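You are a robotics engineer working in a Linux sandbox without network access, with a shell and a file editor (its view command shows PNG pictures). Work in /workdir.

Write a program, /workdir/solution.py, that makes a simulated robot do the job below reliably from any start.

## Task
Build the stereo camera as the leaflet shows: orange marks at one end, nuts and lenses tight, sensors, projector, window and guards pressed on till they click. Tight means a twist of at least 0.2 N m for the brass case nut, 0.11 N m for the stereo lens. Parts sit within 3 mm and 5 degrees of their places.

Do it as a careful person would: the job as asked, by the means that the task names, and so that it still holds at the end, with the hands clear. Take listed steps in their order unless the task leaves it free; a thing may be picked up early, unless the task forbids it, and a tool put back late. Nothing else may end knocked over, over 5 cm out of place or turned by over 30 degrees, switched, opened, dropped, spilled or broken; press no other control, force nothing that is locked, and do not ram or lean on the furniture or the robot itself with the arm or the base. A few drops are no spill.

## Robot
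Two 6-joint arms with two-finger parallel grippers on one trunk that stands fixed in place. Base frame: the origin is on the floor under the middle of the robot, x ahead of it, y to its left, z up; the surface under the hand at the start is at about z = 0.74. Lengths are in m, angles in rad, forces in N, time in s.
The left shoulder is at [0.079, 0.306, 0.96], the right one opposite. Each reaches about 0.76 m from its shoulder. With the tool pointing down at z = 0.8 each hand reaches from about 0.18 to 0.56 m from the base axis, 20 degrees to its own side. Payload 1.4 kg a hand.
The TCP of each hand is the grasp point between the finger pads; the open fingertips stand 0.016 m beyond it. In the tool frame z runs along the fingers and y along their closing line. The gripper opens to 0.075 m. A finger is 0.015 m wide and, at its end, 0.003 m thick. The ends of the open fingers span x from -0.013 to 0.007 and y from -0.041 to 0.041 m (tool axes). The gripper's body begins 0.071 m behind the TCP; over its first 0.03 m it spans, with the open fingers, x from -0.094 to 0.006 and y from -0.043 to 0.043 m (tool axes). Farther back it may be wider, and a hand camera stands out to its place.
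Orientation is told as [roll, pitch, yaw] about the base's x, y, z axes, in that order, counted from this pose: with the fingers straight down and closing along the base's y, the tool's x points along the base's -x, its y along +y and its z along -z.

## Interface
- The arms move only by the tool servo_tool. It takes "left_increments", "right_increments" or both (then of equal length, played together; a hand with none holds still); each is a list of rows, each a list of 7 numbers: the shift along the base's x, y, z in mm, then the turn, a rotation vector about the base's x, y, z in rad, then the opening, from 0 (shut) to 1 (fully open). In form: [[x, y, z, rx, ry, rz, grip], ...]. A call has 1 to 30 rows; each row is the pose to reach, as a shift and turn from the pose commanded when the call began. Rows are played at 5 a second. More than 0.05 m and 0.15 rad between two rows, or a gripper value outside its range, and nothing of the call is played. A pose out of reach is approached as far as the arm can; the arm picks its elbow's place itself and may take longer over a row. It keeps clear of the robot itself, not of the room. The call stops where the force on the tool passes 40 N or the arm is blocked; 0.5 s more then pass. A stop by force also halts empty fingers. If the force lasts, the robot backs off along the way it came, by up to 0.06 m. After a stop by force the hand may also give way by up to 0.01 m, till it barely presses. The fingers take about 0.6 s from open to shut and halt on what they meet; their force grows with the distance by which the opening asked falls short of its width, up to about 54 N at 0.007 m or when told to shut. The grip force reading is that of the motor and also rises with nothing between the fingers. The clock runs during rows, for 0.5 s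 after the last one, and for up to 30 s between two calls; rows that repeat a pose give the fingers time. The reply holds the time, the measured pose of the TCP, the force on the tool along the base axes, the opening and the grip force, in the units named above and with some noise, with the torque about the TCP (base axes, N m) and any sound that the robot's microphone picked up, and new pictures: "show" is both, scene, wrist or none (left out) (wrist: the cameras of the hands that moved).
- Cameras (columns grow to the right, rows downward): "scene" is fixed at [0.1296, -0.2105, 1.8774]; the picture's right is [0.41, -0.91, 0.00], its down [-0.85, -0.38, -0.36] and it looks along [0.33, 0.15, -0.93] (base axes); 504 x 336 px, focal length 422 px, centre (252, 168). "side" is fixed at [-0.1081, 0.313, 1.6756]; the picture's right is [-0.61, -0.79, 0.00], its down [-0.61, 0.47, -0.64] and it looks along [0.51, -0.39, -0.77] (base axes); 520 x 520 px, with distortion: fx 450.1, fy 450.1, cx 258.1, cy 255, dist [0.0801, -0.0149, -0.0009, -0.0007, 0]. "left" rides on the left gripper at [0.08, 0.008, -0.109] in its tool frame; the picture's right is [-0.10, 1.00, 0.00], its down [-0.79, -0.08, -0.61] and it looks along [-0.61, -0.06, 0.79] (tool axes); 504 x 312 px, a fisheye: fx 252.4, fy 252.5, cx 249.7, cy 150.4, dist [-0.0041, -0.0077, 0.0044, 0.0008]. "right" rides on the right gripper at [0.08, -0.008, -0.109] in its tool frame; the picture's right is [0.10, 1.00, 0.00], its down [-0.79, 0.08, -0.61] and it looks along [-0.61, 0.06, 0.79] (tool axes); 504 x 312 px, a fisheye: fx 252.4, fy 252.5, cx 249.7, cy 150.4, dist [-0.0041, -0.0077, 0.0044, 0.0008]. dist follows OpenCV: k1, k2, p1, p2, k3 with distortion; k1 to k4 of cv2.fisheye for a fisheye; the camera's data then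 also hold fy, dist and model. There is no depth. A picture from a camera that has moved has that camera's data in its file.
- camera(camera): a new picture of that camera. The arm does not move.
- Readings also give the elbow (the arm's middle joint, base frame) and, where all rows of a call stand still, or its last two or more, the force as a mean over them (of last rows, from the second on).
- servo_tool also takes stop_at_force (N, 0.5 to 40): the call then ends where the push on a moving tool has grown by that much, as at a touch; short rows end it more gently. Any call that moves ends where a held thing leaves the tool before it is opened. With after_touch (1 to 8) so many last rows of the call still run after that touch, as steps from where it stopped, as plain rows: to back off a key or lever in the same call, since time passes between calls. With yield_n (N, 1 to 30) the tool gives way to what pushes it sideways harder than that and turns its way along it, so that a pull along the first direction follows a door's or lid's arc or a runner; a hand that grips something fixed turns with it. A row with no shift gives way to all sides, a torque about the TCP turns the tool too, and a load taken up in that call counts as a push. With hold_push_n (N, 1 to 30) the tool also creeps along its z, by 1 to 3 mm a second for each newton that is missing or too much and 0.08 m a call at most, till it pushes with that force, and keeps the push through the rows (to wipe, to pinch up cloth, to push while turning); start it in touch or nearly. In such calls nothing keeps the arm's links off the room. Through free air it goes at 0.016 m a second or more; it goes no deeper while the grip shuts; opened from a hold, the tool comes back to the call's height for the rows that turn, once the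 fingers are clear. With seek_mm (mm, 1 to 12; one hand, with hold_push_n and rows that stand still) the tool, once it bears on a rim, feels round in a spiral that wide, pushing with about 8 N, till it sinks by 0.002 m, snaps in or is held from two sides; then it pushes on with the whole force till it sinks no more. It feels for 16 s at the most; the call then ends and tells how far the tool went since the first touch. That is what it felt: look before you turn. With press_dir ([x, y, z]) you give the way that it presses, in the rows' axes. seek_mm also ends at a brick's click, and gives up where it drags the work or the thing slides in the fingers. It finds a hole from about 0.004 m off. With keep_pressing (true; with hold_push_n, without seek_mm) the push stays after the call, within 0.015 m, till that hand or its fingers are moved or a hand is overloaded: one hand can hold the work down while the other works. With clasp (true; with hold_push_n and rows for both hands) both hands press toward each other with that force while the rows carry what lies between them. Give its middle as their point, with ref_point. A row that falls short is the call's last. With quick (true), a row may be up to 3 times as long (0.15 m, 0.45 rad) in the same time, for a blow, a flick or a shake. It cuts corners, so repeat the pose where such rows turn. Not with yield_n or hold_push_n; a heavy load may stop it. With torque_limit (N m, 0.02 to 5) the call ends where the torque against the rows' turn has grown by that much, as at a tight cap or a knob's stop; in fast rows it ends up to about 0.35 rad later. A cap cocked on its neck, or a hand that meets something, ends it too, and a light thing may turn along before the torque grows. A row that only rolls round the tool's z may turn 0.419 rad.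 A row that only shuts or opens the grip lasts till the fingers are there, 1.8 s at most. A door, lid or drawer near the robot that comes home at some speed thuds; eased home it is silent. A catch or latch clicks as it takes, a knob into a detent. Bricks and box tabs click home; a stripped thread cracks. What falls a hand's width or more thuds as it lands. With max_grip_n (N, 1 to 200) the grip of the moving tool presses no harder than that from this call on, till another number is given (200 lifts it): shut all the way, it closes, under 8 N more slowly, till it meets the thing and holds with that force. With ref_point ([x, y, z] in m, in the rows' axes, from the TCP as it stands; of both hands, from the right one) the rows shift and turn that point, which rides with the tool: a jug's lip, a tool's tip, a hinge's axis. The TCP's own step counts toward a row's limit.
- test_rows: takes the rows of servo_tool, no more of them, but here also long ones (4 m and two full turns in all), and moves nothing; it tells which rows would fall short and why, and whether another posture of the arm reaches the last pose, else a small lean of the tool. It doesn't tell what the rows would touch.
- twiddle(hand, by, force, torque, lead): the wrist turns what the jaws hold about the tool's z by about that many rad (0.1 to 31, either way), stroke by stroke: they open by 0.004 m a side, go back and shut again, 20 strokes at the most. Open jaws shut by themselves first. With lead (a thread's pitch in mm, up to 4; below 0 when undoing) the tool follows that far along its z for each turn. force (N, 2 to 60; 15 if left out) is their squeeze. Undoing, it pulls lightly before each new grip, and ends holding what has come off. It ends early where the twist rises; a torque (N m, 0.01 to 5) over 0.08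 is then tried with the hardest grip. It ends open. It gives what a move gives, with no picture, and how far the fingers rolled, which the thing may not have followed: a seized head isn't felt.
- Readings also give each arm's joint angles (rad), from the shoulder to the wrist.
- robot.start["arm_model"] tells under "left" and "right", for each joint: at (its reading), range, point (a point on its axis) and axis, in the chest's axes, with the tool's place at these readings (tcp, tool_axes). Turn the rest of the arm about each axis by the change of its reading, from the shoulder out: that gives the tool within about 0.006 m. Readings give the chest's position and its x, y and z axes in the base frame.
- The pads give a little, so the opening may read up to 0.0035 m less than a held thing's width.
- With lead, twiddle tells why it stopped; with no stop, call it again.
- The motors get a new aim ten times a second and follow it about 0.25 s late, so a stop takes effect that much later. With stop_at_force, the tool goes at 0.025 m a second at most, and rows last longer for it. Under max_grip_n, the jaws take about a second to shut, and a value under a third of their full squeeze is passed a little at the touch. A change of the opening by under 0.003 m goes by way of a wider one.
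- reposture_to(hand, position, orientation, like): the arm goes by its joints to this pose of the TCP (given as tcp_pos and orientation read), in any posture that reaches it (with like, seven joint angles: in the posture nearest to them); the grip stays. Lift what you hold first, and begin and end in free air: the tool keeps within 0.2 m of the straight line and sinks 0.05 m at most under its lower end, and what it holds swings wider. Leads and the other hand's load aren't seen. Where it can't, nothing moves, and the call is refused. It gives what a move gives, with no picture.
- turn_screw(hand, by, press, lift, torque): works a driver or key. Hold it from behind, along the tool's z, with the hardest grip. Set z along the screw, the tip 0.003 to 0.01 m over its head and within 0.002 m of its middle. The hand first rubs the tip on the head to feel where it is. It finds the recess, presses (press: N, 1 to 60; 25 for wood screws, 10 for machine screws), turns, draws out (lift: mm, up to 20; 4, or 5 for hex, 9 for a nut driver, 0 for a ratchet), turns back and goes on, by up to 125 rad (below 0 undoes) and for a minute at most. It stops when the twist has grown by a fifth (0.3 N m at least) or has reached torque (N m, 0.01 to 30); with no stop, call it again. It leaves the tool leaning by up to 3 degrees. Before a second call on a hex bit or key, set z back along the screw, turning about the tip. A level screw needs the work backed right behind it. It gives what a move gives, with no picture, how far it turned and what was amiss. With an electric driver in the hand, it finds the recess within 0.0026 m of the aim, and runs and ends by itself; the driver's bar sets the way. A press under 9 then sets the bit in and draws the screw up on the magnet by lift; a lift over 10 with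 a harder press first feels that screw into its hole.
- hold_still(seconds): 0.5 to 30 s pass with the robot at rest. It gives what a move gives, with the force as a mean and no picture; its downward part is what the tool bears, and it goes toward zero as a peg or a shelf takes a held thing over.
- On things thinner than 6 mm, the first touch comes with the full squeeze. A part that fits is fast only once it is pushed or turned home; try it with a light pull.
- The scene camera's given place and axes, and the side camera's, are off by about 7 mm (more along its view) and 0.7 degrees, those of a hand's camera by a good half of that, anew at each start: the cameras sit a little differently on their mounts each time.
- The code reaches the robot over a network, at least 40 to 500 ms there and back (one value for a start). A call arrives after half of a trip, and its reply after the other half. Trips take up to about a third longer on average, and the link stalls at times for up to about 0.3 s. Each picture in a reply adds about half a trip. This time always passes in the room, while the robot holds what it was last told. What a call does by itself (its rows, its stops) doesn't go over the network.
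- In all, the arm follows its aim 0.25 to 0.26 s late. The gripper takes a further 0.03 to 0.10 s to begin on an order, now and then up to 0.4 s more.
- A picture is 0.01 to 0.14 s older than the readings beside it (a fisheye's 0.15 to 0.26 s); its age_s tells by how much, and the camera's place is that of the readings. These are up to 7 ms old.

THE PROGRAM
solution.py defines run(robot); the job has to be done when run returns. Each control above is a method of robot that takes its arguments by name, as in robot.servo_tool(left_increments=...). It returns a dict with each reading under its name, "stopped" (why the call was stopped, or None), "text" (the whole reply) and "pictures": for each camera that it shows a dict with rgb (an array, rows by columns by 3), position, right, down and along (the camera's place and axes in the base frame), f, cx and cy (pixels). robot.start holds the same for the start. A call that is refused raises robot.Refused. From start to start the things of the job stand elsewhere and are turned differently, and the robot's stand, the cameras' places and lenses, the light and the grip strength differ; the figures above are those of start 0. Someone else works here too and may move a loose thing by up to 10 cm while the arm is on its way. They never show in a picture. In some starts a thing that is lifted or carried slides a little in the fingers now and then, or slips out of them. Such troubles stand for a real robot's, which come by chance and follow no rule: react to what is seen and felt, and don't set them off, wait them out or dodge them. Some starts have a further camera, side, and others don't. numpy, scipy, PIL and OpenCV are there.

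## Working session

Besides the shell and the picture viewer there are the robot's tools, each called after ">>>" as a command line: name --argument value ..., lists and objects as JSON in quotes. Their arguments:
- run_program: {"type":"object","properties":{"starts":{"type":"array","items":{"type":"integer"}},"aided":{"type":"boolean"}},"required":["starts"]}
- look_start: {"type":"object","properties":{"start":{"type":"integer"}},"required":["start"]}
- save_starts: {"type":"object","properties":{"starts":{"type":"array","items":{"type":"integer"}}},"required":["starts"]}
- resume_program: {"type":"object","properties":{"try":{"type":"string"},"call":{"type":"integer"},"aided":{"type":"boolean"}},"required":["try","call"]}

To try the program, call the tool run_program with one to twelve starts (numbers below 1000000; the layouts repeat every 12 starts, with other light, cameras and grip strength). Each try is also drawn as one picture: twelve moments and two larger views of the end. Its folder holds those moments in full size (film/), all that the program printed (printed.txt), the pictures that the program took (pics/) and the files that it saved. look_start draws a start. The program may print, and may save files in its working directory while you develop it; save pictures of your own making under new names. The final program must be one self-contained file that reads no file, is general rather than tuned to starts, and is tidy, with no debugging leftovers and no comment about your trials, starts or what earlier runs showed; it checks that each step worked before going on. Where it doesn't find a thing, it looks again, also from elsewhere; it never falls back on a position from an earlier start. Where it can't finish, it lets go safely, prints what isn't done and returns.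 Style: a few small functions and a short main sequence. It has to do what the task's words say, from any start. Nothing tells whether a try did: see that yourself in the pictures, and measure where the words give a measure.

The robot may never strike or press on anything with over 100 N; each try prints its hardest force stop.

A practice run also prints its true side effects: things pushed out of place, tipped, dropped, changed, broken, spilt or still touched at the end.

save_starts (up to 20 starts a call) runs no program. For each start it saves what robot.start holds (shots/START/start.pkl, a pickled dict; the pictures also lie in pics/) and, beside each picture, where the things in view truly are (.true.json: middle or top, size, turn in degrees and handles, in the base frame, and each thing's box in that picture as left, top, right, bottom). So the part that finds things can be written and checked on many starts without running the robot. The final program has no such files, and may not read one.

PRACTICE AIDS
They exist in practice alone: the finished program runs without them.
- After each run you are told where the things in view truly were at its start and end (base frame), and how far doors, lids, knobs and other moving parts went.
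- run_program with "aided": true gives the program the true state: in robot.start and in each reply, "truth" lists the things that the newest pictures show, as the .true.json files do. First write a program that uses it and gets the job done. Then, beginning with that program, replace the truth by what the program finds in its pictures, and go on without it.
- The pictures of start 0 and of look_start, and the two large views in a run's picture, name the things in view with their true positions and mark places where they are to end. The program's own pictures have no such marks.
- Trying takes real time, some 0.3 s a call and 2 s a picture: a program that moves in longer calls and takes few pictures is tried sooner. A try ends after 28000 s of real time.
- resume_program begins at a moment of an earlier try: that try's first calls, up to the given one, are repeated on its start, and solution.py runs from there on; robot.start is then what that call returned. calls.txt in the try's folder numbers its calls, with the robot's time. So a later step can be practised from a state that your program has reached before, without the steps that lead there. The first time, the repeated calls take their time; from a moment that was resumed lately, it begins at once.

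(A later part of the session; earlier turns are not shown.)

```bash
cd /workdir; cat dev/src/e_arm.py dev/src/e_find.py
```

```text
# ---------------------------------------------------------------- moving an arm

STIFFNESS = np.array([80, 80, 80, 10, 10, 10])  # of the joints, N m per rad
FRICTION = np.array([3, 8, 8, 8, 5, 5]) * MM  # how far each joint may rest off its command, rad
WEIGHTS = {"shell": 3.0, "board": 0.5}


def read_pose(reply, hand):
    R = Rotation.from_euler("xyz", reply[hand + "_orientation"]).as_matrix()
    return pose(R @ TOOL_DOWN, reply[hand + "_tcp_pos"])


def read_joints(reply, hand):
    fine = backward(hand, read_pose(reply, hand))
    coarse = np.delete(reply[hand + "_joint angles"], 2)
    return fine if np.abs(fine - coarse).max() < 0.01 else coarse


def camera_pose(data):
    U, _, V = np.linalg.svd(np.array([data["right"], data["down"], data["along"]], float).T)
    return pose(U @ V, data["position"])


def difference(A, B):
    """The shift and turn, in the base's axes, that lead from pose A to pose B."""
    return np.r_[B[:3, 3] - A[:3, 3], rotation_vector(B[:3, :3] @ A[:3, :3].T)]


def stepped(T, step):
    return pose(rotation(step[3:]) @ T[:3, :3], T[:3, 3] + step[:3])


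def straight(A, B, shift=0.03, turn=0.12):
    """Poses from just after A to B, no farther apart than the given shift and turn."""
    step = difference(A, B)
    count = math.ceil(max(np.linalg.norm(step[:3]) / shift, np.linalg.norm(step[3:]) / turn, 1))
    return [stepped(A, step * k / count) for k in range(1, count + 1)]


def downward(point, force):
    """A downward force at a point, as force and moment about the base's origin."""
    return np.r_[-force * UP, np.cross(point, -force * UP)]


def stance_of(hand, T):
    """A tool pose as x, y, z, yaw and tilt."""
    reach = bearing(hand, T[:3, 3])
    yaw = reach + wrapped(math.atan2(-T[0, 1], T[1, 1]) - reach)
    return np.r_[T[:3, 3], yaw, math.atan2(T[0, 2] * math.cos(yaw) + T[1, 2] * math.sin(yaw), -T[2, 2])]


def pose_of(stance):
    return tool_pose(stance[..., :3], stance[..., 3], stance[..., 4])


class Arm(Linkage):
    """An arm with its hand camera. Poses are true ones unless they are called commands."""

    def __init__(self, robot, belief, hand):
        super().__init__(belief, hand, read_joints(robot.start, hand))
        self.robot, self.opening, self.held, self.held_width = robot, FULL_OPENING, None, 0.0
        self.adrift = self.calibrated = self.clicked = False
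        self.command = read_pose(robot.start, hand)
        self.take(robot.start)
        mount = inverse(self.reading) @ camera_pose(robot.start["pictures"][hand])
        self.camera = Thing(belief, "camera", self, mount, spread([2.5, 2.5, 5], 5))
        self.fingers = Thing(belief, "fingers", self, np.eye(4), spread(0, 0))

    def take(self, reply):
        hand, self.reply = self.hand, reply
        self.reading, self.width = read_pose(reply, hand), reply[hand + "_gripper_width"]
        joints = read_joints(reply, hand)
        self.lag = backward(hand, self.command) - joints
        self.read(joints, self.lag - np.clip(self.lag, -FRICTION, FRICTION))

    def command_for(self, T, push=0.0, torque=0.0):
        """The command that holds the tool and its load at T, pushing down and twisting about the vertical."""
        joints, load = self.joints_for(T), downward(apply(T, PAD), push) + np.r_[0, 0, 0, torque * UP]
        if self.held:
            load -= downward((T @ self.held.local)[:3, 3], WEIGHTS.get(self.held.kind, 0.25))
        return forward(self.hand, joints + load @ forward(self.hand, joints)[1] / STIFFNESS)[0]

    def play(self, commands, look=False, **options):
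        """Plays commands, kept within the joints' ranges, and goes no further after a stop."""
        rows = [self.command]
        for command in commands:
            command = forward(self.hand, np.clip(backward(self.hand, command), JOINT_LOW, JOINT_HIGH))[0]
            rows += straight(rows[-1], command, 0.045, 0.42 if options.get("quick") else 0.14)
        for first in range(1, len(rows), 30):
            steps = [difference(self.command, row) * [1000, 1000, 1000, 1, 1, 1] for row in rows[first:first + 30]]
            reply = self.robot.servo_tool(
                **{self.hand + "_increments": [[*step.tolist(), self.opening / FULL_OPENING] for step in steps]},
                show="wrist" if look and first + 30 >= len(rows) else "none", **options)
            cut_short = bool(reply["stopped"]) or "out of reach" in reply["text"]
            self.command = read_pose(reply, self.hand) if cut_short else rows[first:first + 30][-1]
            self.take(reply)
            self.adrift |= cut_short
            self.clicked |= "snap" in (reply.get("heard") or "")
            if self.held and self.width < self.held_width - 5 * MM:
                kind, self.held = self.held.kind, None
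                raise Slipped(f"the {kind} slipped out of the fingers")
            if cut_short:
                break

    def find_command(self):
        """After a stop the command is known only roughly. Shaken free of friction, the arm shows where it is."""
        joints = backward(self.hand, self.command)
        self.play([forward(self.hand, joints + size * FRICTION)[0] for size in np.repeat([2, -1.5, 1, -0.5, 0], 2)])
        self.command, self.adrift = self.command_for(self.pose), False

    def follow(self, poses, rest=0, push=0.0, **options):
        commands = [self.command_for(T, push) for T in poses]
        self.play(commands + commands[-1:] * rest, **options)

    def glide(self, T, speed=0.1, rest=0, push=0.0, **options):
        goal = self.command_for(T, push)
        self.play(straight(self.command, goal, speed / 5) + [goal] * rest, **options)

    def nudge(self, step, speed=0.05, rest=1, **options):
        """Changes the command by a step, so that how far the soft joints lag behind it doesn't matter."""
        goal = stepped(self.command, step)
        self.play(straight(self.command, goal, speed / 5) + [goal] * rest, **options)

    def settle(self, goal, tolerance, tries=4, points=PAD[None]):
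        """Edges up to a pose until these points of the tool are, sideways, within the tolerance of their places."""
        for _ in range(tries):
            misses = apply(goal(), points) - apply(self.pose, points)
            if np.abs(misses * [1, 1, 0.3]).max() < tolerance:
                break
            self.nudge(np.r_[misses.mean(0) * [0.7, 0.7, 0.3], difference(self.pose, goal())[3:] * [0.3, 0.3, 0.6]])

    def hold(self, thing, taking, leaving):
        """The jaws have closed on a thing and squared it up. By its symmetry, it counts as held in the leaving way."""
        pad = upright(PAD)
        slide = untwist(inverse(self.pose @ pad) @ thing.pose @ taking @ pad) * [1, 0, 1, 0, 1, 0]
        local = pad @ twist(slide) @ inverse(leaving @ pad)
        thing.put(self, local, spread([1, 0.2, 1], [8, 25, 8], inverse(local) @ pad))
        self.held, self.held_width = thing, self.width

    def set_opening(self, opening, rest=1, **options):
        self.opening = float(np.clip(opening, 0, FULL_OPENING))
        self.play([self.command] * rest, **options)

    def picture(self):
        shots = self.reply.get("pictures") or {}
        data = shots[self.hand] if self.hand in shots else self.robot.camera(camera=self.hand)["pictures"][self.hand]
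        return Picture(data, self.camera)

    def calibrate_camera(self):
        """Finds how the camera sits on its mount from where the open fingers show."""
        picture, rows = self.picture(), self.belief.relative_rows(self.fingers, self.camera)
        match = Match(picture, lambda T: finger_edges(picture, self.width, T), inverse(self.camera.local),
                      2 * rows @ self.belief.covariance @ rows.T)
        self.calibrated = match.score > 0.7
        if self.calibrated:
            believe(match, self.fingers, spread(0.1, 1))


# ---------------------------------------------------------------- finding things anew

WORK_AREA = np.array([[0.16, -0.66], [0.82, 0.66]])
RESTINGS = [(kind, upright([0, 0, 0], yaw)) for kind in MODELS if kind not in LONG_KINDS
            for yaw in np.radians([0, 22, 45, 67] if kind == "sensor" else [0])]
LEAST_QUALITY = {"plate": 0.4, "shell": 0.5, "board": 0.5, "sensor": 0.75, "projector": 0.65, "spacer": 0.42, "nut": 0.5,
                 "window": 0.75, "lens": 0.78, "guard": 0.55}
Sighting = collections.namedtuple("Sighting", "quality kind pose")


def correlate(image, template):
    return cv2.matchTemplate(image.astype(np.float32), template.astype(np.float32), cv2.TM_CCORR)


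def explained(seen, valid, drawn, least_shown):
    """For each place of a drawing on an image, which share of the image's difference from the table it explains."""
    weight = (drawn ** 2).sum(-1)
    around = cv2.dilate((weight > 0).astype(np.uint8), np.ones((9, 9)))
    drawn = cv2.GaussianBlur(drawn, (0, 0), 0.8)
    shown = correlate(valid, (drawn ** 2).sum(-1))
    agreement = np.maximum(correlate(seen, drawn), 0)
    gain = np.clip(agreement / (np.abs(shown) + 1), 0.8, 1.25)
    share = gain * (2 * agreement - gain * shown) / (correlate((seen ** 2).sum(-1), around) + 0.02 * weight.sum() + 1)
    return np.where(correlate(valid, weight) > least_shown * weight.sum(), share, -1)


class TableView:
    """A picture as its difference from the bare table, with the light evened out."""

    def __init__(self, picture):
        self.picture, self.camera, self.valid = picture, picture.camera.pose, picture.hidden == 0
        rows, columns = picture.hidden.shape
        self.rays = picture.rays(np.stack(np.meshgrid(np.arange(columns), np.arange(rows)), -1)) @ self.camera[:3, :3].T
        spots = self.spots(self.rays, 0)
        self.near = ((spots > WORK_AREA[0]) & (spots < WORK_AREA[1])).all(-1) & (self.rays[..., 2] < -0.55) & self.valid
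        rgb = cv2.GaussianBlur(picture.rgb.astype(np.float32), (0, 0), 0.6) + 1
        table = np.median(rgb[self.near], axis=0) if self.near.any() else np.array(TABLE_GREY)
        for tolerance, blur in ((0.3, 30), (0.2, 15), (0.12, 10)):
            alike = (np.abs(rgb / table - 1).max(-1, keepdims=True) < tolerance) * np.ones(3, np.float32)
            table = (cv2.GaussianBlur(rgb * alike, (0, 0), blur) + 0.01 * table) / (cv2.GaussianBlur(alike, (0, 0), blur) + 0.01)
        self.seen = (np.minimum(rgb / table, 1.35) - 1) * TABLE_GREY * self.valid[..., None]

    def spots(self, rays, height):
        """Where rays meet the level plane at this height over the table."""
        return self.camera[:2, 3] + rays[..., :2] * (TABLE_Z + height - self.camera[2, 3]) / np.minimum(rays[..., 2:], -1e-6)

    def pixels(self, T, points):
        return self.picture.project(apply(inverse(self.camera) @ T, points))

    def share_shown(self, model, T):
        pixels = self.pixels(T, model.outline)
        x, y = pixels[self.picture.shows(pixels)].round().astype(int).T
        return (self.near & self.valid)[y, x].sum() / len(pixels)

    def leave_out(self, model, T):
        mask = np.zeros(self.valid.shape, np.uint8)
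        cv2.fillConvexPoly(mask, cv2.convexHull(self.pixels(T, model.outline).round().astype(np.int32)), 1)
        self.valid &= cv2.dilate(mask, np.ones((5, 5))) == 0
        self.seen[~self.valid] = 0

    def fit_small(self, kind, resting, pixel, reach):
        """The best place near a pixel for a small thing, which rests as given over the table's origin."""
        model = MODELS[kind]
        middle = apply(resting, UP * model.height / 2)
        T = shifted(resting, np.r_[self.spots(self.rays[pixel[::-1]], middle[2]) - middle[:2], TABLE_Z])
        outline = self.pixels(T, model.outline)
        (x0, y0), (x1, y1) = (outline.min(0) - 4).astype(int), (outline.max(0) + 6).astype(int)
        rays = self.picture.rays(np.stack(np.meshgrid(np.arange(x0, x1), np.arange(y0, y1)), -1)) @ self.camera[:3, :3].T
        drawn = model.cast(apply(inverse(T), self.camera[:3, 3]), rays.reshape(-1, 3) @ T[:3, :3])[3] - TABLE_GREY
        crop = np.float32([[1, 0, reach - x0], [0, 1, reach - y0]]), (x1 - x0 + 2 * reach, y1 - y0 + 2 * reach)
        seen, valid = (cv2.warpAffine(image.astype(np.float32), *crop) for image in (self.seen, self.valid))
        shares = explained(seen, valid, drawn.reshape(rays.shape), 0.85)
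        y, x = np.array(np.unravel_index(shares.argmax(), shares.shape)) - reach
        moved = self.spots(self.picture.rays([pixel, np.add(pixel, [x, y])]) @ self.camera[:3, :3].T, middle[2])
        return Sighting(shares.max(), kind, shifted(T, np.r_[moved[1] - moved[0], 0]))

    def small_sightings(self):
        """For each spot that stands out from its surroundings, the small thing that fits there best."""
        strength = np.linalg.norm(self.seen, axis=2).astype(np.float32)
        size = 0.01 * self.picture.focal[0] / (self.camera[2, 3] - TABLE_Z)
        spot = cv2.GaussianBlur(strength, (0, 0), 0.6 * size) - cv2.GaussianBlur(strength, (0, 0), 1.8 * size)
        peaks = (spot == cv2.dilate(spot, np.ones((int(2 * size) | 1,) * 2))) & (spot > 5) & self.near & self.valid
        return [max((self.fit_small(*resting, (x, y), int(1.5 * size)) for resting in RESTINGS), key=lambda s: s.quality)
                for y, x in np.argwhere(peaks)]

    def long_sighting(self, kind, step=0.004):
        """The best place and turn for a long thing, sought in the picture as seen from straight above."""
        model, spots = MODELS[kind], self.spots(self.rays[self.near], 0)
        half = int(model.radius / step) + 5
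        grid = np.stack(np.meshgrid(*map(np.arange, spots.min(0) - half * step, spots.max(0) + half * step, [step] * 2), indexing="ij"), -1)
        top = upright(UP * (TABLE_Z + model.heights[model.half[:, 0] > 0.1, 1].max()))
        pixels = self.pixels(top, np.dstack([grid, np.zeros(grid.shape[:2])])).astype(np.float32)
        valid = cv2.remap((self.near & self.valid).astype(np.float32), pixels, None, cv2.INTER_NEAREST)
        seen = cv2.remap(self.seen.astype(np.float32), pixels, None, cv2.INTER_LINEAR) * valid[..., None]
        rays = np.stack(np.meshgrid(*[np.arange(-half, half + 1) * step] * 2, [-5], indexing="ij"), -1).reshape(-1, 3)
        drawn = (model.cast(5 * UP, rays)[3] - TABLE_GREY).reshape(2 * half + 1, -1, 3)
        sightings = []
        for yaw in range(0, 360, 6):
            turned = cv2.warpAffine(drawn, cv2.getRotationMatrix2D((half, half), yaw, 1), drawn.shape[:2])
            shares = explained(seen, valid, turned, 0.75)
            place = grid[half:, half:][np.unravel_index(shares.argmax(), shares.shape)]
            sightings.append(Sighting(shares.max(), kind, upright([*place, TABLE_Z], math.radians(yaw))))
        return max(sightings, key=lambda sighting: sighting.quality)

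    def shows_mark(self, model, T):
        """Whether the orange mark is seen where it should be, which tells the thing's two ends apart."""
        mark = (model.colour == ORANGE).all(1).argmax()
        pixels = self.pixels(T, [[model.middle[mark, 0], y * MM, model.heights[mark, 1]] for y in range(-16, 17, 4)])
        x, y = pixels[self.picture.shows(pixels)].round().astype(int).T
        return (self.seen[y, x, 0] - self.seen[y, x, 2] > 80).sum() > 3

    def confirm(self, sighting):
        """The match of the sighted thing's edges, or None where the picture doesn't bear the sighting out."""
        model, long = MODELS[sighting.kind], sighting.kind in LONG_KINDS
        if sighting.quality < LEAST_QUALITY[sighting.kind]:
            return None
        match = Match(self.picture, lambda at: visible_edges(self.picture, model, at, []), inverse(self.camera) @ sighting.pose,
                      spread([6, 6, 10], 40) if long else spread(2, [30, 30, 100]))
        return match if match.score > 0.72 and (not long or self.shows_mark(model, self.camera @ match.T)) else None
```

```bash
cd /workdir; cat dev/src/f_plan.py dev/src/g_cell.py
```

```text
# ---------------------------------------------------------------- choosing grips

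TILTS = np.radians([8, 15, 22, 29, 36, 43, 49])
ANY_WAY = range(0, 360, 10)
HOVER = 0.058  # clears every part that stands on the table, and every seat's studs
Carry = collections.namedtuple("Carry", "merit thing arm grip taking leaving")


class Grip:
    """Where a thing is held: at x along it, by this width, with the fingertips so high over its foot (mm, degrees)."""

    def __init__(self, x, width, tips, yaws, drawback=0.0):
        self.x, self.width, self.tips, self.yaws, self.drawback = x * MM, width * MM, tips * MM, np.radians(yaws), drawback

    def tool(self, yaw, tilt):
        """Tool poses in the thing's frame."""
        T = tool_pose([self.x, 0, self.tips], yaw, tilt)
        rise = (FINGER[4, 0] - PAD[0]) * np.sin(tilt) + (FINGER[4, 2] - PAD[2]) * np.cos(tilt)
        return shifted(T, np.multiply.outer(rise, UP) - T[..., :3, :3] @ PAD)


GRIPS = {
    "board": [Grip(e * SINK_X, 15.6 if yaw % 180 else 28, 5, [yaw]) for e in ENDS for yaw in (0, 90, 180, 270)],
    "shell": [*[Grip(x, 56, 9, [yaw], 0.12 * bool(x)) for x in (-30, 0, 30) for yaw in (0, 180)],
              *[Grip(e * LENS_X, 34.8, 31.5, [yaw], 0.3) for e in ENDS for yaw in (70, 90, 110, 250, 270, 290)]],
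    "sensor": [Grip(0, 28, 3.5, [0, 90, 180, 270])],
    "projector": [Grip(0, 29, 6, ANY_WAY)],
    "spacer": [Grip(0, 14, 6, ANY_WAY)],
    "nut": [Grip(0, 24, 3.5, ANY_WAY)],
    "window": [Grip(0, 28, 7, ANY_WAY)],
    "lens": [Grip(0, 29.6, 15, ANY_WAY)],
    "guard": [Grip(0, 42, 22, ANY_WAY)],
}
TRUNK = Model(box(0, 0, 135, 420, 90, 260, BLACK), box(0, 0, 110, 110, -700, 700, BLACK))
WALL = Model(box(720, 0, 100, 600, -700, 700, WHITE))  # at the bench's right end, in the plate's frame


def hand_points(opening):
    """Points over the surface of the fingers, the gripper's body and the camera, in the tool frame."""
    depths = np.array([16, 10, 4, -4, -14, -28, -45, -60]) * MM
    thickness = np.interp(-depths, np.array([-16, -5.4, 10.7, 32.8, 58]) * MM, np.array([2.6, 4.7, 7.5, 16.5, 29]) * MM)
    finger = [[x, y, z] for z, thick in zip(depths, thickness) for x in np.linspace(z - 20 * MM, 6.7 * MM, 4)
              for y in (0, thick)]
    body = list(itertools.product([-0.094, -0.044, 0.01], [-0.045, 0, 0.045], [-0.071, -0.11, -0.15]))
    camera = [[x, y, z] for x, z in ((0.04, -0.12), (0.068, -0.116), (0.09, -0.099), (0.107, -0.121)) for y in (-0.022, 0, 0.022)]
    return np.vstack([*on_both_fingers(np.array(finger), opening), body, camera])


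def carried(points, T):
    return points @ np.swapaxes(T[..., :3, :3], -1, -2) + T[..., None, :3, 3]


def clearance(points, T, things):
    """For one or many poses, how near the points that ride on them come to the things, the wall and the trunk."""
    world = carried(points, T)
    room = np.full(world.shape[:-1], 0.05)
    fixed = [(TRUNK, upright(UP * TABLE_Z))] + [(WALL, thing.pose) for thing in things if thing.kind == "plate"]
    for model, place in fixed + [(thing.model, thing.pose) for thing in things]:
        local = (world - place[:3, 3]) @ place[:3, :3]
        near = (np.abs(local[..., :2]) < model.extent + 0.02).all(-1) & (local[..., 2] < model.height + 0.02)
        room[near] = np.minimum(room[near], model.distance(local[near]))
    return room.min(-1)


def roomy_opening(T, width, things):
    """An opening with as much play round this width as the neighbours leave room for."""
    openings = width + np.array([16, 13, 10, 7, 4]) * MM
    return next((o for o in openings if clearance(hand_points(o), T, things) > 3 * MM), openings[-1])


def ease(arm, T, bend=0.5):
    """How well the arm reaches poses: 1 or more at ease, below 0 not at all."""
    joints = arm.joints_for(T)
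    spare = (np.minimum(joints - JOINT_LOW, JOINT_HIGH - joints) - JOINT_MARGIN).min(-1)
    return np.minimum(spare / 0.1, (joints[..., 2] - bend) / 0.5)


def merit(arm, T, opening, things):
    """How good poses are to pick or place at, and to come down to from above."""
    value = np.minimum(np.minimum(ease(arm, T), 2 * ease(arm, shifted(T, UP * HOVER), 0.4)), 1)
    good = value > 0
    if good.any():
        room = clearance(hand_points(opening), T[good], things)
        value[good] = np.minimum(value[good], np.minimum(room / (3 * MM), 0.8 + room / 0.075))
    joints = arm.joints_for(T)
    return value - 0.1 * (joints[..., 4] - math.pi / 2) ** 2 - 0.03 * joints[..., 5] ** 2


class Holds:
    """All the ways to hold a thing: by either arm, with each grip, at each tilt."""

    def __init__(self, arms, thing, obstacles):
        self.thing, self.obstacles = thing, obstacles
        self.ways = list(itertools.product(arms, GRIPS[thing.kind], TILTS))
        self.first, self.taking = self.rate(thing.pose[None], 10 * MM, obstacles)

    def rate(self, places, play, obstacles, swing=0.0):
        """For each way and each place of the thing, the best merit and the tool's pose on the thing that has it."""
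        values, tools = [], []
        for arm, grip, tilt in self.ways:
            turned = grip.tool(grip.yaws, tilt)
            value = merit(arm, places[:, None] @ turned, grip.width + play, obstacles)
            for turn in swing * np.array([-1, -0.5, 0.5, 1]) if swing else ():
                there = merit(arm, places[:, None] @ grip.tool(grip.yaws + turn, tilt), grip.width, obstacles)
                value = np.minimum(value, np.maximum(there + 0.3, np.minimum(value / 3, 0.3) if abs(turn) > 0.5 else -9))
            values.append(value.max(1) - 0.3 * (tilt - 0.35) ** 2 - grip.drawback)
            tools.append(turned[value.argmax(1)])
        return np.array(values), np.array(tools)

    def carry_to(self, target, swing=0.0):
        """The best way to take the thing to the target and turn it there by the swing either way."""
        last, leaving = self.rate(target[None], 3 * MM, self.obstacles, swing)
        value = np.minimum(self.first, last)[:, 0]
        best = np.argmax(value + 0.2 * np.maximum(self.first, last)[:, 0])
        return Carry(value[best], self.thing, *self.ways[best][:2], self.taking[best, 0], leaving[best, 0])

    def stopover(self, places, target, swing):
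        """Of the places, the best one to set the thing down and take it anew, with the merit of that."""
        last = self.rate(target[None], 3 * MM, self.obstacles, swing)[0]
        for obstacles in ([], self.obstacles):
            between = self.rate(places, 12 * MM, obstacles)[0]
            there, onward = np.minimum(self.first, between).max(0), np.minimum(between, last).max(0)
            value = np.minimum(there, onward)
            order = np.argsort(-value - 0.2 * np.maximum(there, onward) - 0.1 * between.max(0))[:60]
            places = places[order]
        return value[order[0]], places[0]


def widest_stroke(arms, thing, obstacles):
    """The arm, tilt and range of yaws that turn a round thing farthest in one stroke."""
    grip, strokes = GRIPS[thing.kind][0], []
    for arm, tilt in itertools.product(arms, TILTS):
        yaws = bearing(arm.hand, thing.position) + np.radians(np.arange(-110, 111, 5))
        tools = shifted(grip.tool(yaws, tilt), thing.position)
        good = (ease(arm, tools) > 0.4) & (clearance(hand_points(grip.width + 9 * MM), tools, obstacles) > 2.5 * MM)
        runs = [yaws[list(run)] for usable, run in itertools.groupby(range(len(yaws)), good.__getitem__) if usable]
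        runs = [run[max(0, len(run) - 34) // 2:][:34] for run in runs if len(run) > 4]
        strokes += [(np.ptp(run) - 0.6 * abs(tilt - 0.3), arm, tilt, run[-1], run[0]) for run in runs]
    if not strokes:
        raise Trouble(f"there is no room to turn the {thing.kind}")
    return max(strokes, key=lambda stroke: stroke[0])[1:]


# ---------------------------------------------------------------- the two arms at the table

COUNTS = {"plate": 1, "board": 1, "sensor": 2, "projector": 1, "spacer": 2, "shell": 1, "nut": 2, "lens": 2, "window": 1, "guard": 2}
# Stances of the left hand from which its camera sees its half of the table; the right hand's are mirrored.
VIEWS = np.array([
    [0.50, 0.20, 0.95, -0.4, 0.2], [0.45, 0.14, 0.92, 1.2, -0.15], [0.40, 0.30, 0.95, 0.0, 0.0], [0.40, 0.40, 0.95, -1.2, -0.15],
    [0.25, 0.30, 0.95, 0.0, -0.15], [0.40, 0.30, 0.95, 0.8, 0.0], [0.50, 0.30, 0.95, 0.8, 0.2], [0.50, 0.40, 0.98, 0.8, 0.3],
    [0.45, 0.07, 0.92, 1.2, -0.3], [0.50, 0.14, 0.95, -1.2, 0.3], [0.50, 0.30, 0.95, -0.8, 0.2], [0.45, 0.40, 0.92, -1.2, -0.15]])
PLATE_VIEWS = np.array([[-0.06, 0.06, 0.19, -0.2, 0.1], [-0.12, 0.1, 0.15, -0.6, 0.3], [-0.03, 0.03, 0.12, -0.2, 0.4]])  # from the plate
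PARKED = np.array([0.26, 0.42, 0.92, 0.5, 0.1])
LEAFLET_GAP, LEAFLET_LEAN = 0.115, 0.4  # the leaflet leans back from at least this far behind the plate
BENCH = np.array([[-0.225, -0.48], [LEAFLET_GAP, 0.52]])  # the room for parts, from the plate


def mirrored(arm, stance):
    return pose_of(stance * np.array([1, SIDE[arm.hand], 1, SIDE[arm.hand], 1]))


def paced(stances, speed):
    """Tool poses along a line of stances, a row apart, gently started and stopped."""
    stances = np.array(stances)
    steps = np.diff(stances, axis=0)
    rows = np.maximum(np.linalg.norm(steps[:, :3], axis=1) * 5 / speed, np.linalg.norm(steps[:, 3:], axis=1) * 1.8 / speed)
    marks = np.r_[0, np.cumsum(rows + 1e-6)]
    count = np.arange(1, math.ceil(marks[-1]) + 3)
    pace = np.minimum(1, 0.35 * np.minimum(count, count[::-1]))
    times = np.cumsum(pace) / pace.sum() * marks[-1]
    return pose_of(np.stack([np.interp(times, marks, column) for column in stances.T], -1))


def raised(arm, stance, level):
    """The stance at this height or its own, tilted or drawn in toward the shoulder as far as that takes."""
    stance = np.r_[stance[:2], max(stance[2], level), stance[3:]]
    inward = np.r_[shoulder(arm.hand)[:2] - stance[:2], 0, 0, 0]
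    tries = stance + np.vstack([np.outer(np.arange(0, 0.5, 0.05), np.eye(5)[4]), np.outer(np.arange(0, 0.3, 0.01), inward)])
    return tries[np.argmax(ease(arm, pose_of(tries), 0.42) > 0)]


class Cell:
    """The arms, the things on the table and what is believed about them."""

    def __init__(self, robot):
        self.belief, self.things, self.picture = Belief(), [], None
        self.arms = [Arm(robot, self.belief, hand) for hand in SIDE]

    def the(self, kind):
        return next((thing for thing in self.things if thing.kind == kind), None)

    def loose(self, kind):
        return [thing for thing in self.things if thing.kind == kind and thing.parent is None]

    def others(self, *left_out):
        return [thing for thing in self.things if thing not in left_out]

    def forget(self, thing):
        if thing in self.things:
            self.things.remove(thing)
            self.belief.remove(thing)

    def admit(self, kind, match):
        seen = match.picture.camera.pose @ match.T
        place = upright([*seen[:2, 3], TABLE_Z], yaw_of(seen))
        thing = Thing(self.belief, kind, None, place, on_table(50, 300, place))
        self.things = sorted(self.things + [thing], key=lambda t: -t.model.radius)
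        believe(match, thing)
        return thing

    def look(self, arm, reach=0.25):
        """Updates the belief from the hand camera. Returns for each thing in view whether it was found."""
        self.picture, found = arm.picture(), {}
        self.picture.hide_fingers(arm.width)
        near = [thing for thing in self.things if np.linalg.norm(thing.position - arm.camera.position) < reach + thing.model.radius]
        for _ in range(2):
            for thing in near:
                if not found.get(thing):
                    found[thing] = recognise(self.picture, thing, self.things)
            standing = [found[thing] for thing in near if thing is not arm.held and found[thing] is not None]
            if any(standing) or not standing:
                break
            arm.doubt()
        return found

    def scan_long(self, arm):
        """Looks, and also takes in long things that lie in new places."""
        found = self.look(arm, 0.56)
        for kind in LONG_KINDS:
            known = self.the(kind)
            if known is None or known.parent is None and found.get(known) is False:
                view = TableView(self.picture)
                match = view.confirm(view.long_sighting(kind))
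                if match and known and kind == "plate":
                    believe(match, known)
                    found = self.look(arm, 0.56)
                elif match:
                    self.forget(known)
                    found[self.admit(kind, match)] = True
        return found

    def scan(self, arm):
        """The same for all things; small ones that have gone are forgotten."""
        found, view, taken = self.scan_long(arm), TableView(self.picture), []
        loose = [thing for thing in self.things if thing.parent is None and thing.kind not in LONG_KINDS]
        for thing in self.others(*loose):
            if thing.parent is not None or thing.kind == "plate" or found.get(thing):
                view.leave_out(thing.model, thing.pose)
        gone = {thing for thing in loose if found.get(thing) is False and view.share_shown(thing.model, thing.pose) == 1}
        for sighting in sorted(view.small_sightings(), key=lambda s: -s.quality):
            place = sighting.pose[:3, 3]
            match = all(np.linalg.norm(place - other) > 0.022 for other in taken) and view.confirm(sighting)
            if match:
                taken.append(place)
                there = {thing for thing in loose if np.linalg.norm(thing.position - place) < 0.022}
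                same = {thing for thing in there if thing.kind == sighting.kind and found.get(thing) is not False}
                gone |= there - same
                if not same:
                    found[self.admit(sighting.kind, match)] = True
        for thing in gone:
            self.forget(thing)
        return found

    def survey(self, enough, scan):
        """Goes over the table with both hand cameras, a few views at a time, until enough is found."""
        for first, arm in itertools.product(range(0, len(VIEWS), 4), self.arms):
            for view in VIEWS[first:first + 4]:
                if enough():
                    return
                self.view_from(arm, mirrored(arm, view), scan)

    def view_from(self, arm, goal, scan):
        arm.opening = FULL_OPENING
        self.visit(arm, pose_of(raised(arm, stance_of(arm.hand, goal), 0)))
        if not arm.calibrated:
            arm.calibrate_camera()
        scan(arm)

    def get_bearings(self):
        """Finds the plate, learns on it where the two hands truly are, and then finds the parts."""
        for arm in sorted(self.arms, key=lambda arm: -SIDE[arm.hand] * arm.pose[1, 3]):
            arm.calibrate_camera()
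            self.park(arm)
        self.survey(lambda: self.the("plate"), self.scan_long)
        if not self.the("plate"):
            raise Trouble("the base plate isn't to be seen")
        for arm, view in itertools.product(self.arms, PLATE_VIEWS):
            self.view_from(arm, shifted(mirrored(arm, view), self.the("plate").position), self.scan_long)
        self.survey(lambda: all(len(self.loose(kind)) >= count for kind, count in COUNTS.items()), self.scan)

    def far_limit(self, heights):
        """How far ahead of the robot something may be at these heights without nearing the leaflet."""
        plate = self.the("plate")
        return (plate.position[0] if plate else 1) + LEAFLET_GAP + LEAFLET_LEAN * (heights - TABLE_Z)

    def free_places(self, thing, yaws):
        """Poses to set a thing down in, on the bench round the plate and clear of the other things."""
        low, high = self.the("plate").position[:2] + BENCH
        places = np.array([upright([x, y, TABLE_Z], yaw) for x, y, yaw in itertools.product(
            *map(np.arange, low, high, [0.02] * 2), np.radians(yaws))])
        corners = carried(np.c_[CORNERS * thing.model.extent, np.zeros(4)], places)[..., :2]
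        places = places[((corners > low) & (corners < high)).all((1, 2))]
        return places[clearance(thing.model.footprint, places, self.others(thing)) > 0.015]

    def route(self, arm, goal):
        """Stances that lead to a pose by the lowest way that is clear, going across only in front of the leaflet."""
        start, end = stance_of(arm.hand, arm.pose), stance_of(arm.hand, goal)
        load = apply(arm.held.local, arm.held.model.outline) if arm.held else FINGER[4:5]
        points, obstacles, routes = np.vstack([hand_points(arm.opening), load]), self.others(arm.held), []
        both = pose_of(np.array([start, end]))
        hanging = carried(load, both) - both[:, None, :3, 3]
        drop, sweep = -hanging[..., 2].min(), np.linalg.norm(hanging[..., :2], axis=2).max()
        needed = min(0.015, 0.8 * clearance(points, both, obstacles).min())
        for level in np.arange(TABLE_Z + HOVER + drop, 1.0, 0.015):
            over = [raised(arm, stance, level) for stance in (start, end)]
            front = [np.r_[min(stance[0], self.far_limit(stance[2] - drop) - sweep), stance[1:]] for stance in over]
            stances = [start, over[0], *front, over[1], end]
            poses = paced(stances, 0.04)
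            routes.append((min(clearance(points, poses, obstacles).min() - needed, (ease(arm, poses, 0.5).min() + 0.3) / 20, 0), stances))
            if routes[-1][0] == 0:
                break
        return max(routes, key=lambda route: route[0])[1]

    def travel(self, arm, goal, **options):
        for _ in range(3):
            if arm.adrift:
                arm.nudge(np.r_[UP * 0.04, 0, 0, 0], speed=0.1)
                arm.find_command()
            arm.follow([*paced(self.route(arm, goal), 0.12 if arm.held else 0.18)[:-1], goal], **options)
            if not arm.adrift and np.linalg.norm(arm.pose[:3, 3] - goal[:3, 3]) < 0.03:
                return
            arm.adrift = True
        raise Trouble(f"the {arm.hand} arm doesn't get where it should")

    def park(self, arm):
        if np.linalg.norm(arm.pose[:3, 3] - mirrored(arm, PARKED)[:3, 3]) > 0.04:
            self.travel(arm, mirrored(arm, PARKED), rest=1)

    def visit(self, arm, goal):
        """Brings the hand to rest at a pose for a picture, with the other arm out of its way."""
        for other in self.arms:
            if other is not arm:
                self.park(other)
        self.travel(arm, goal, rest=3, look=True)
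```

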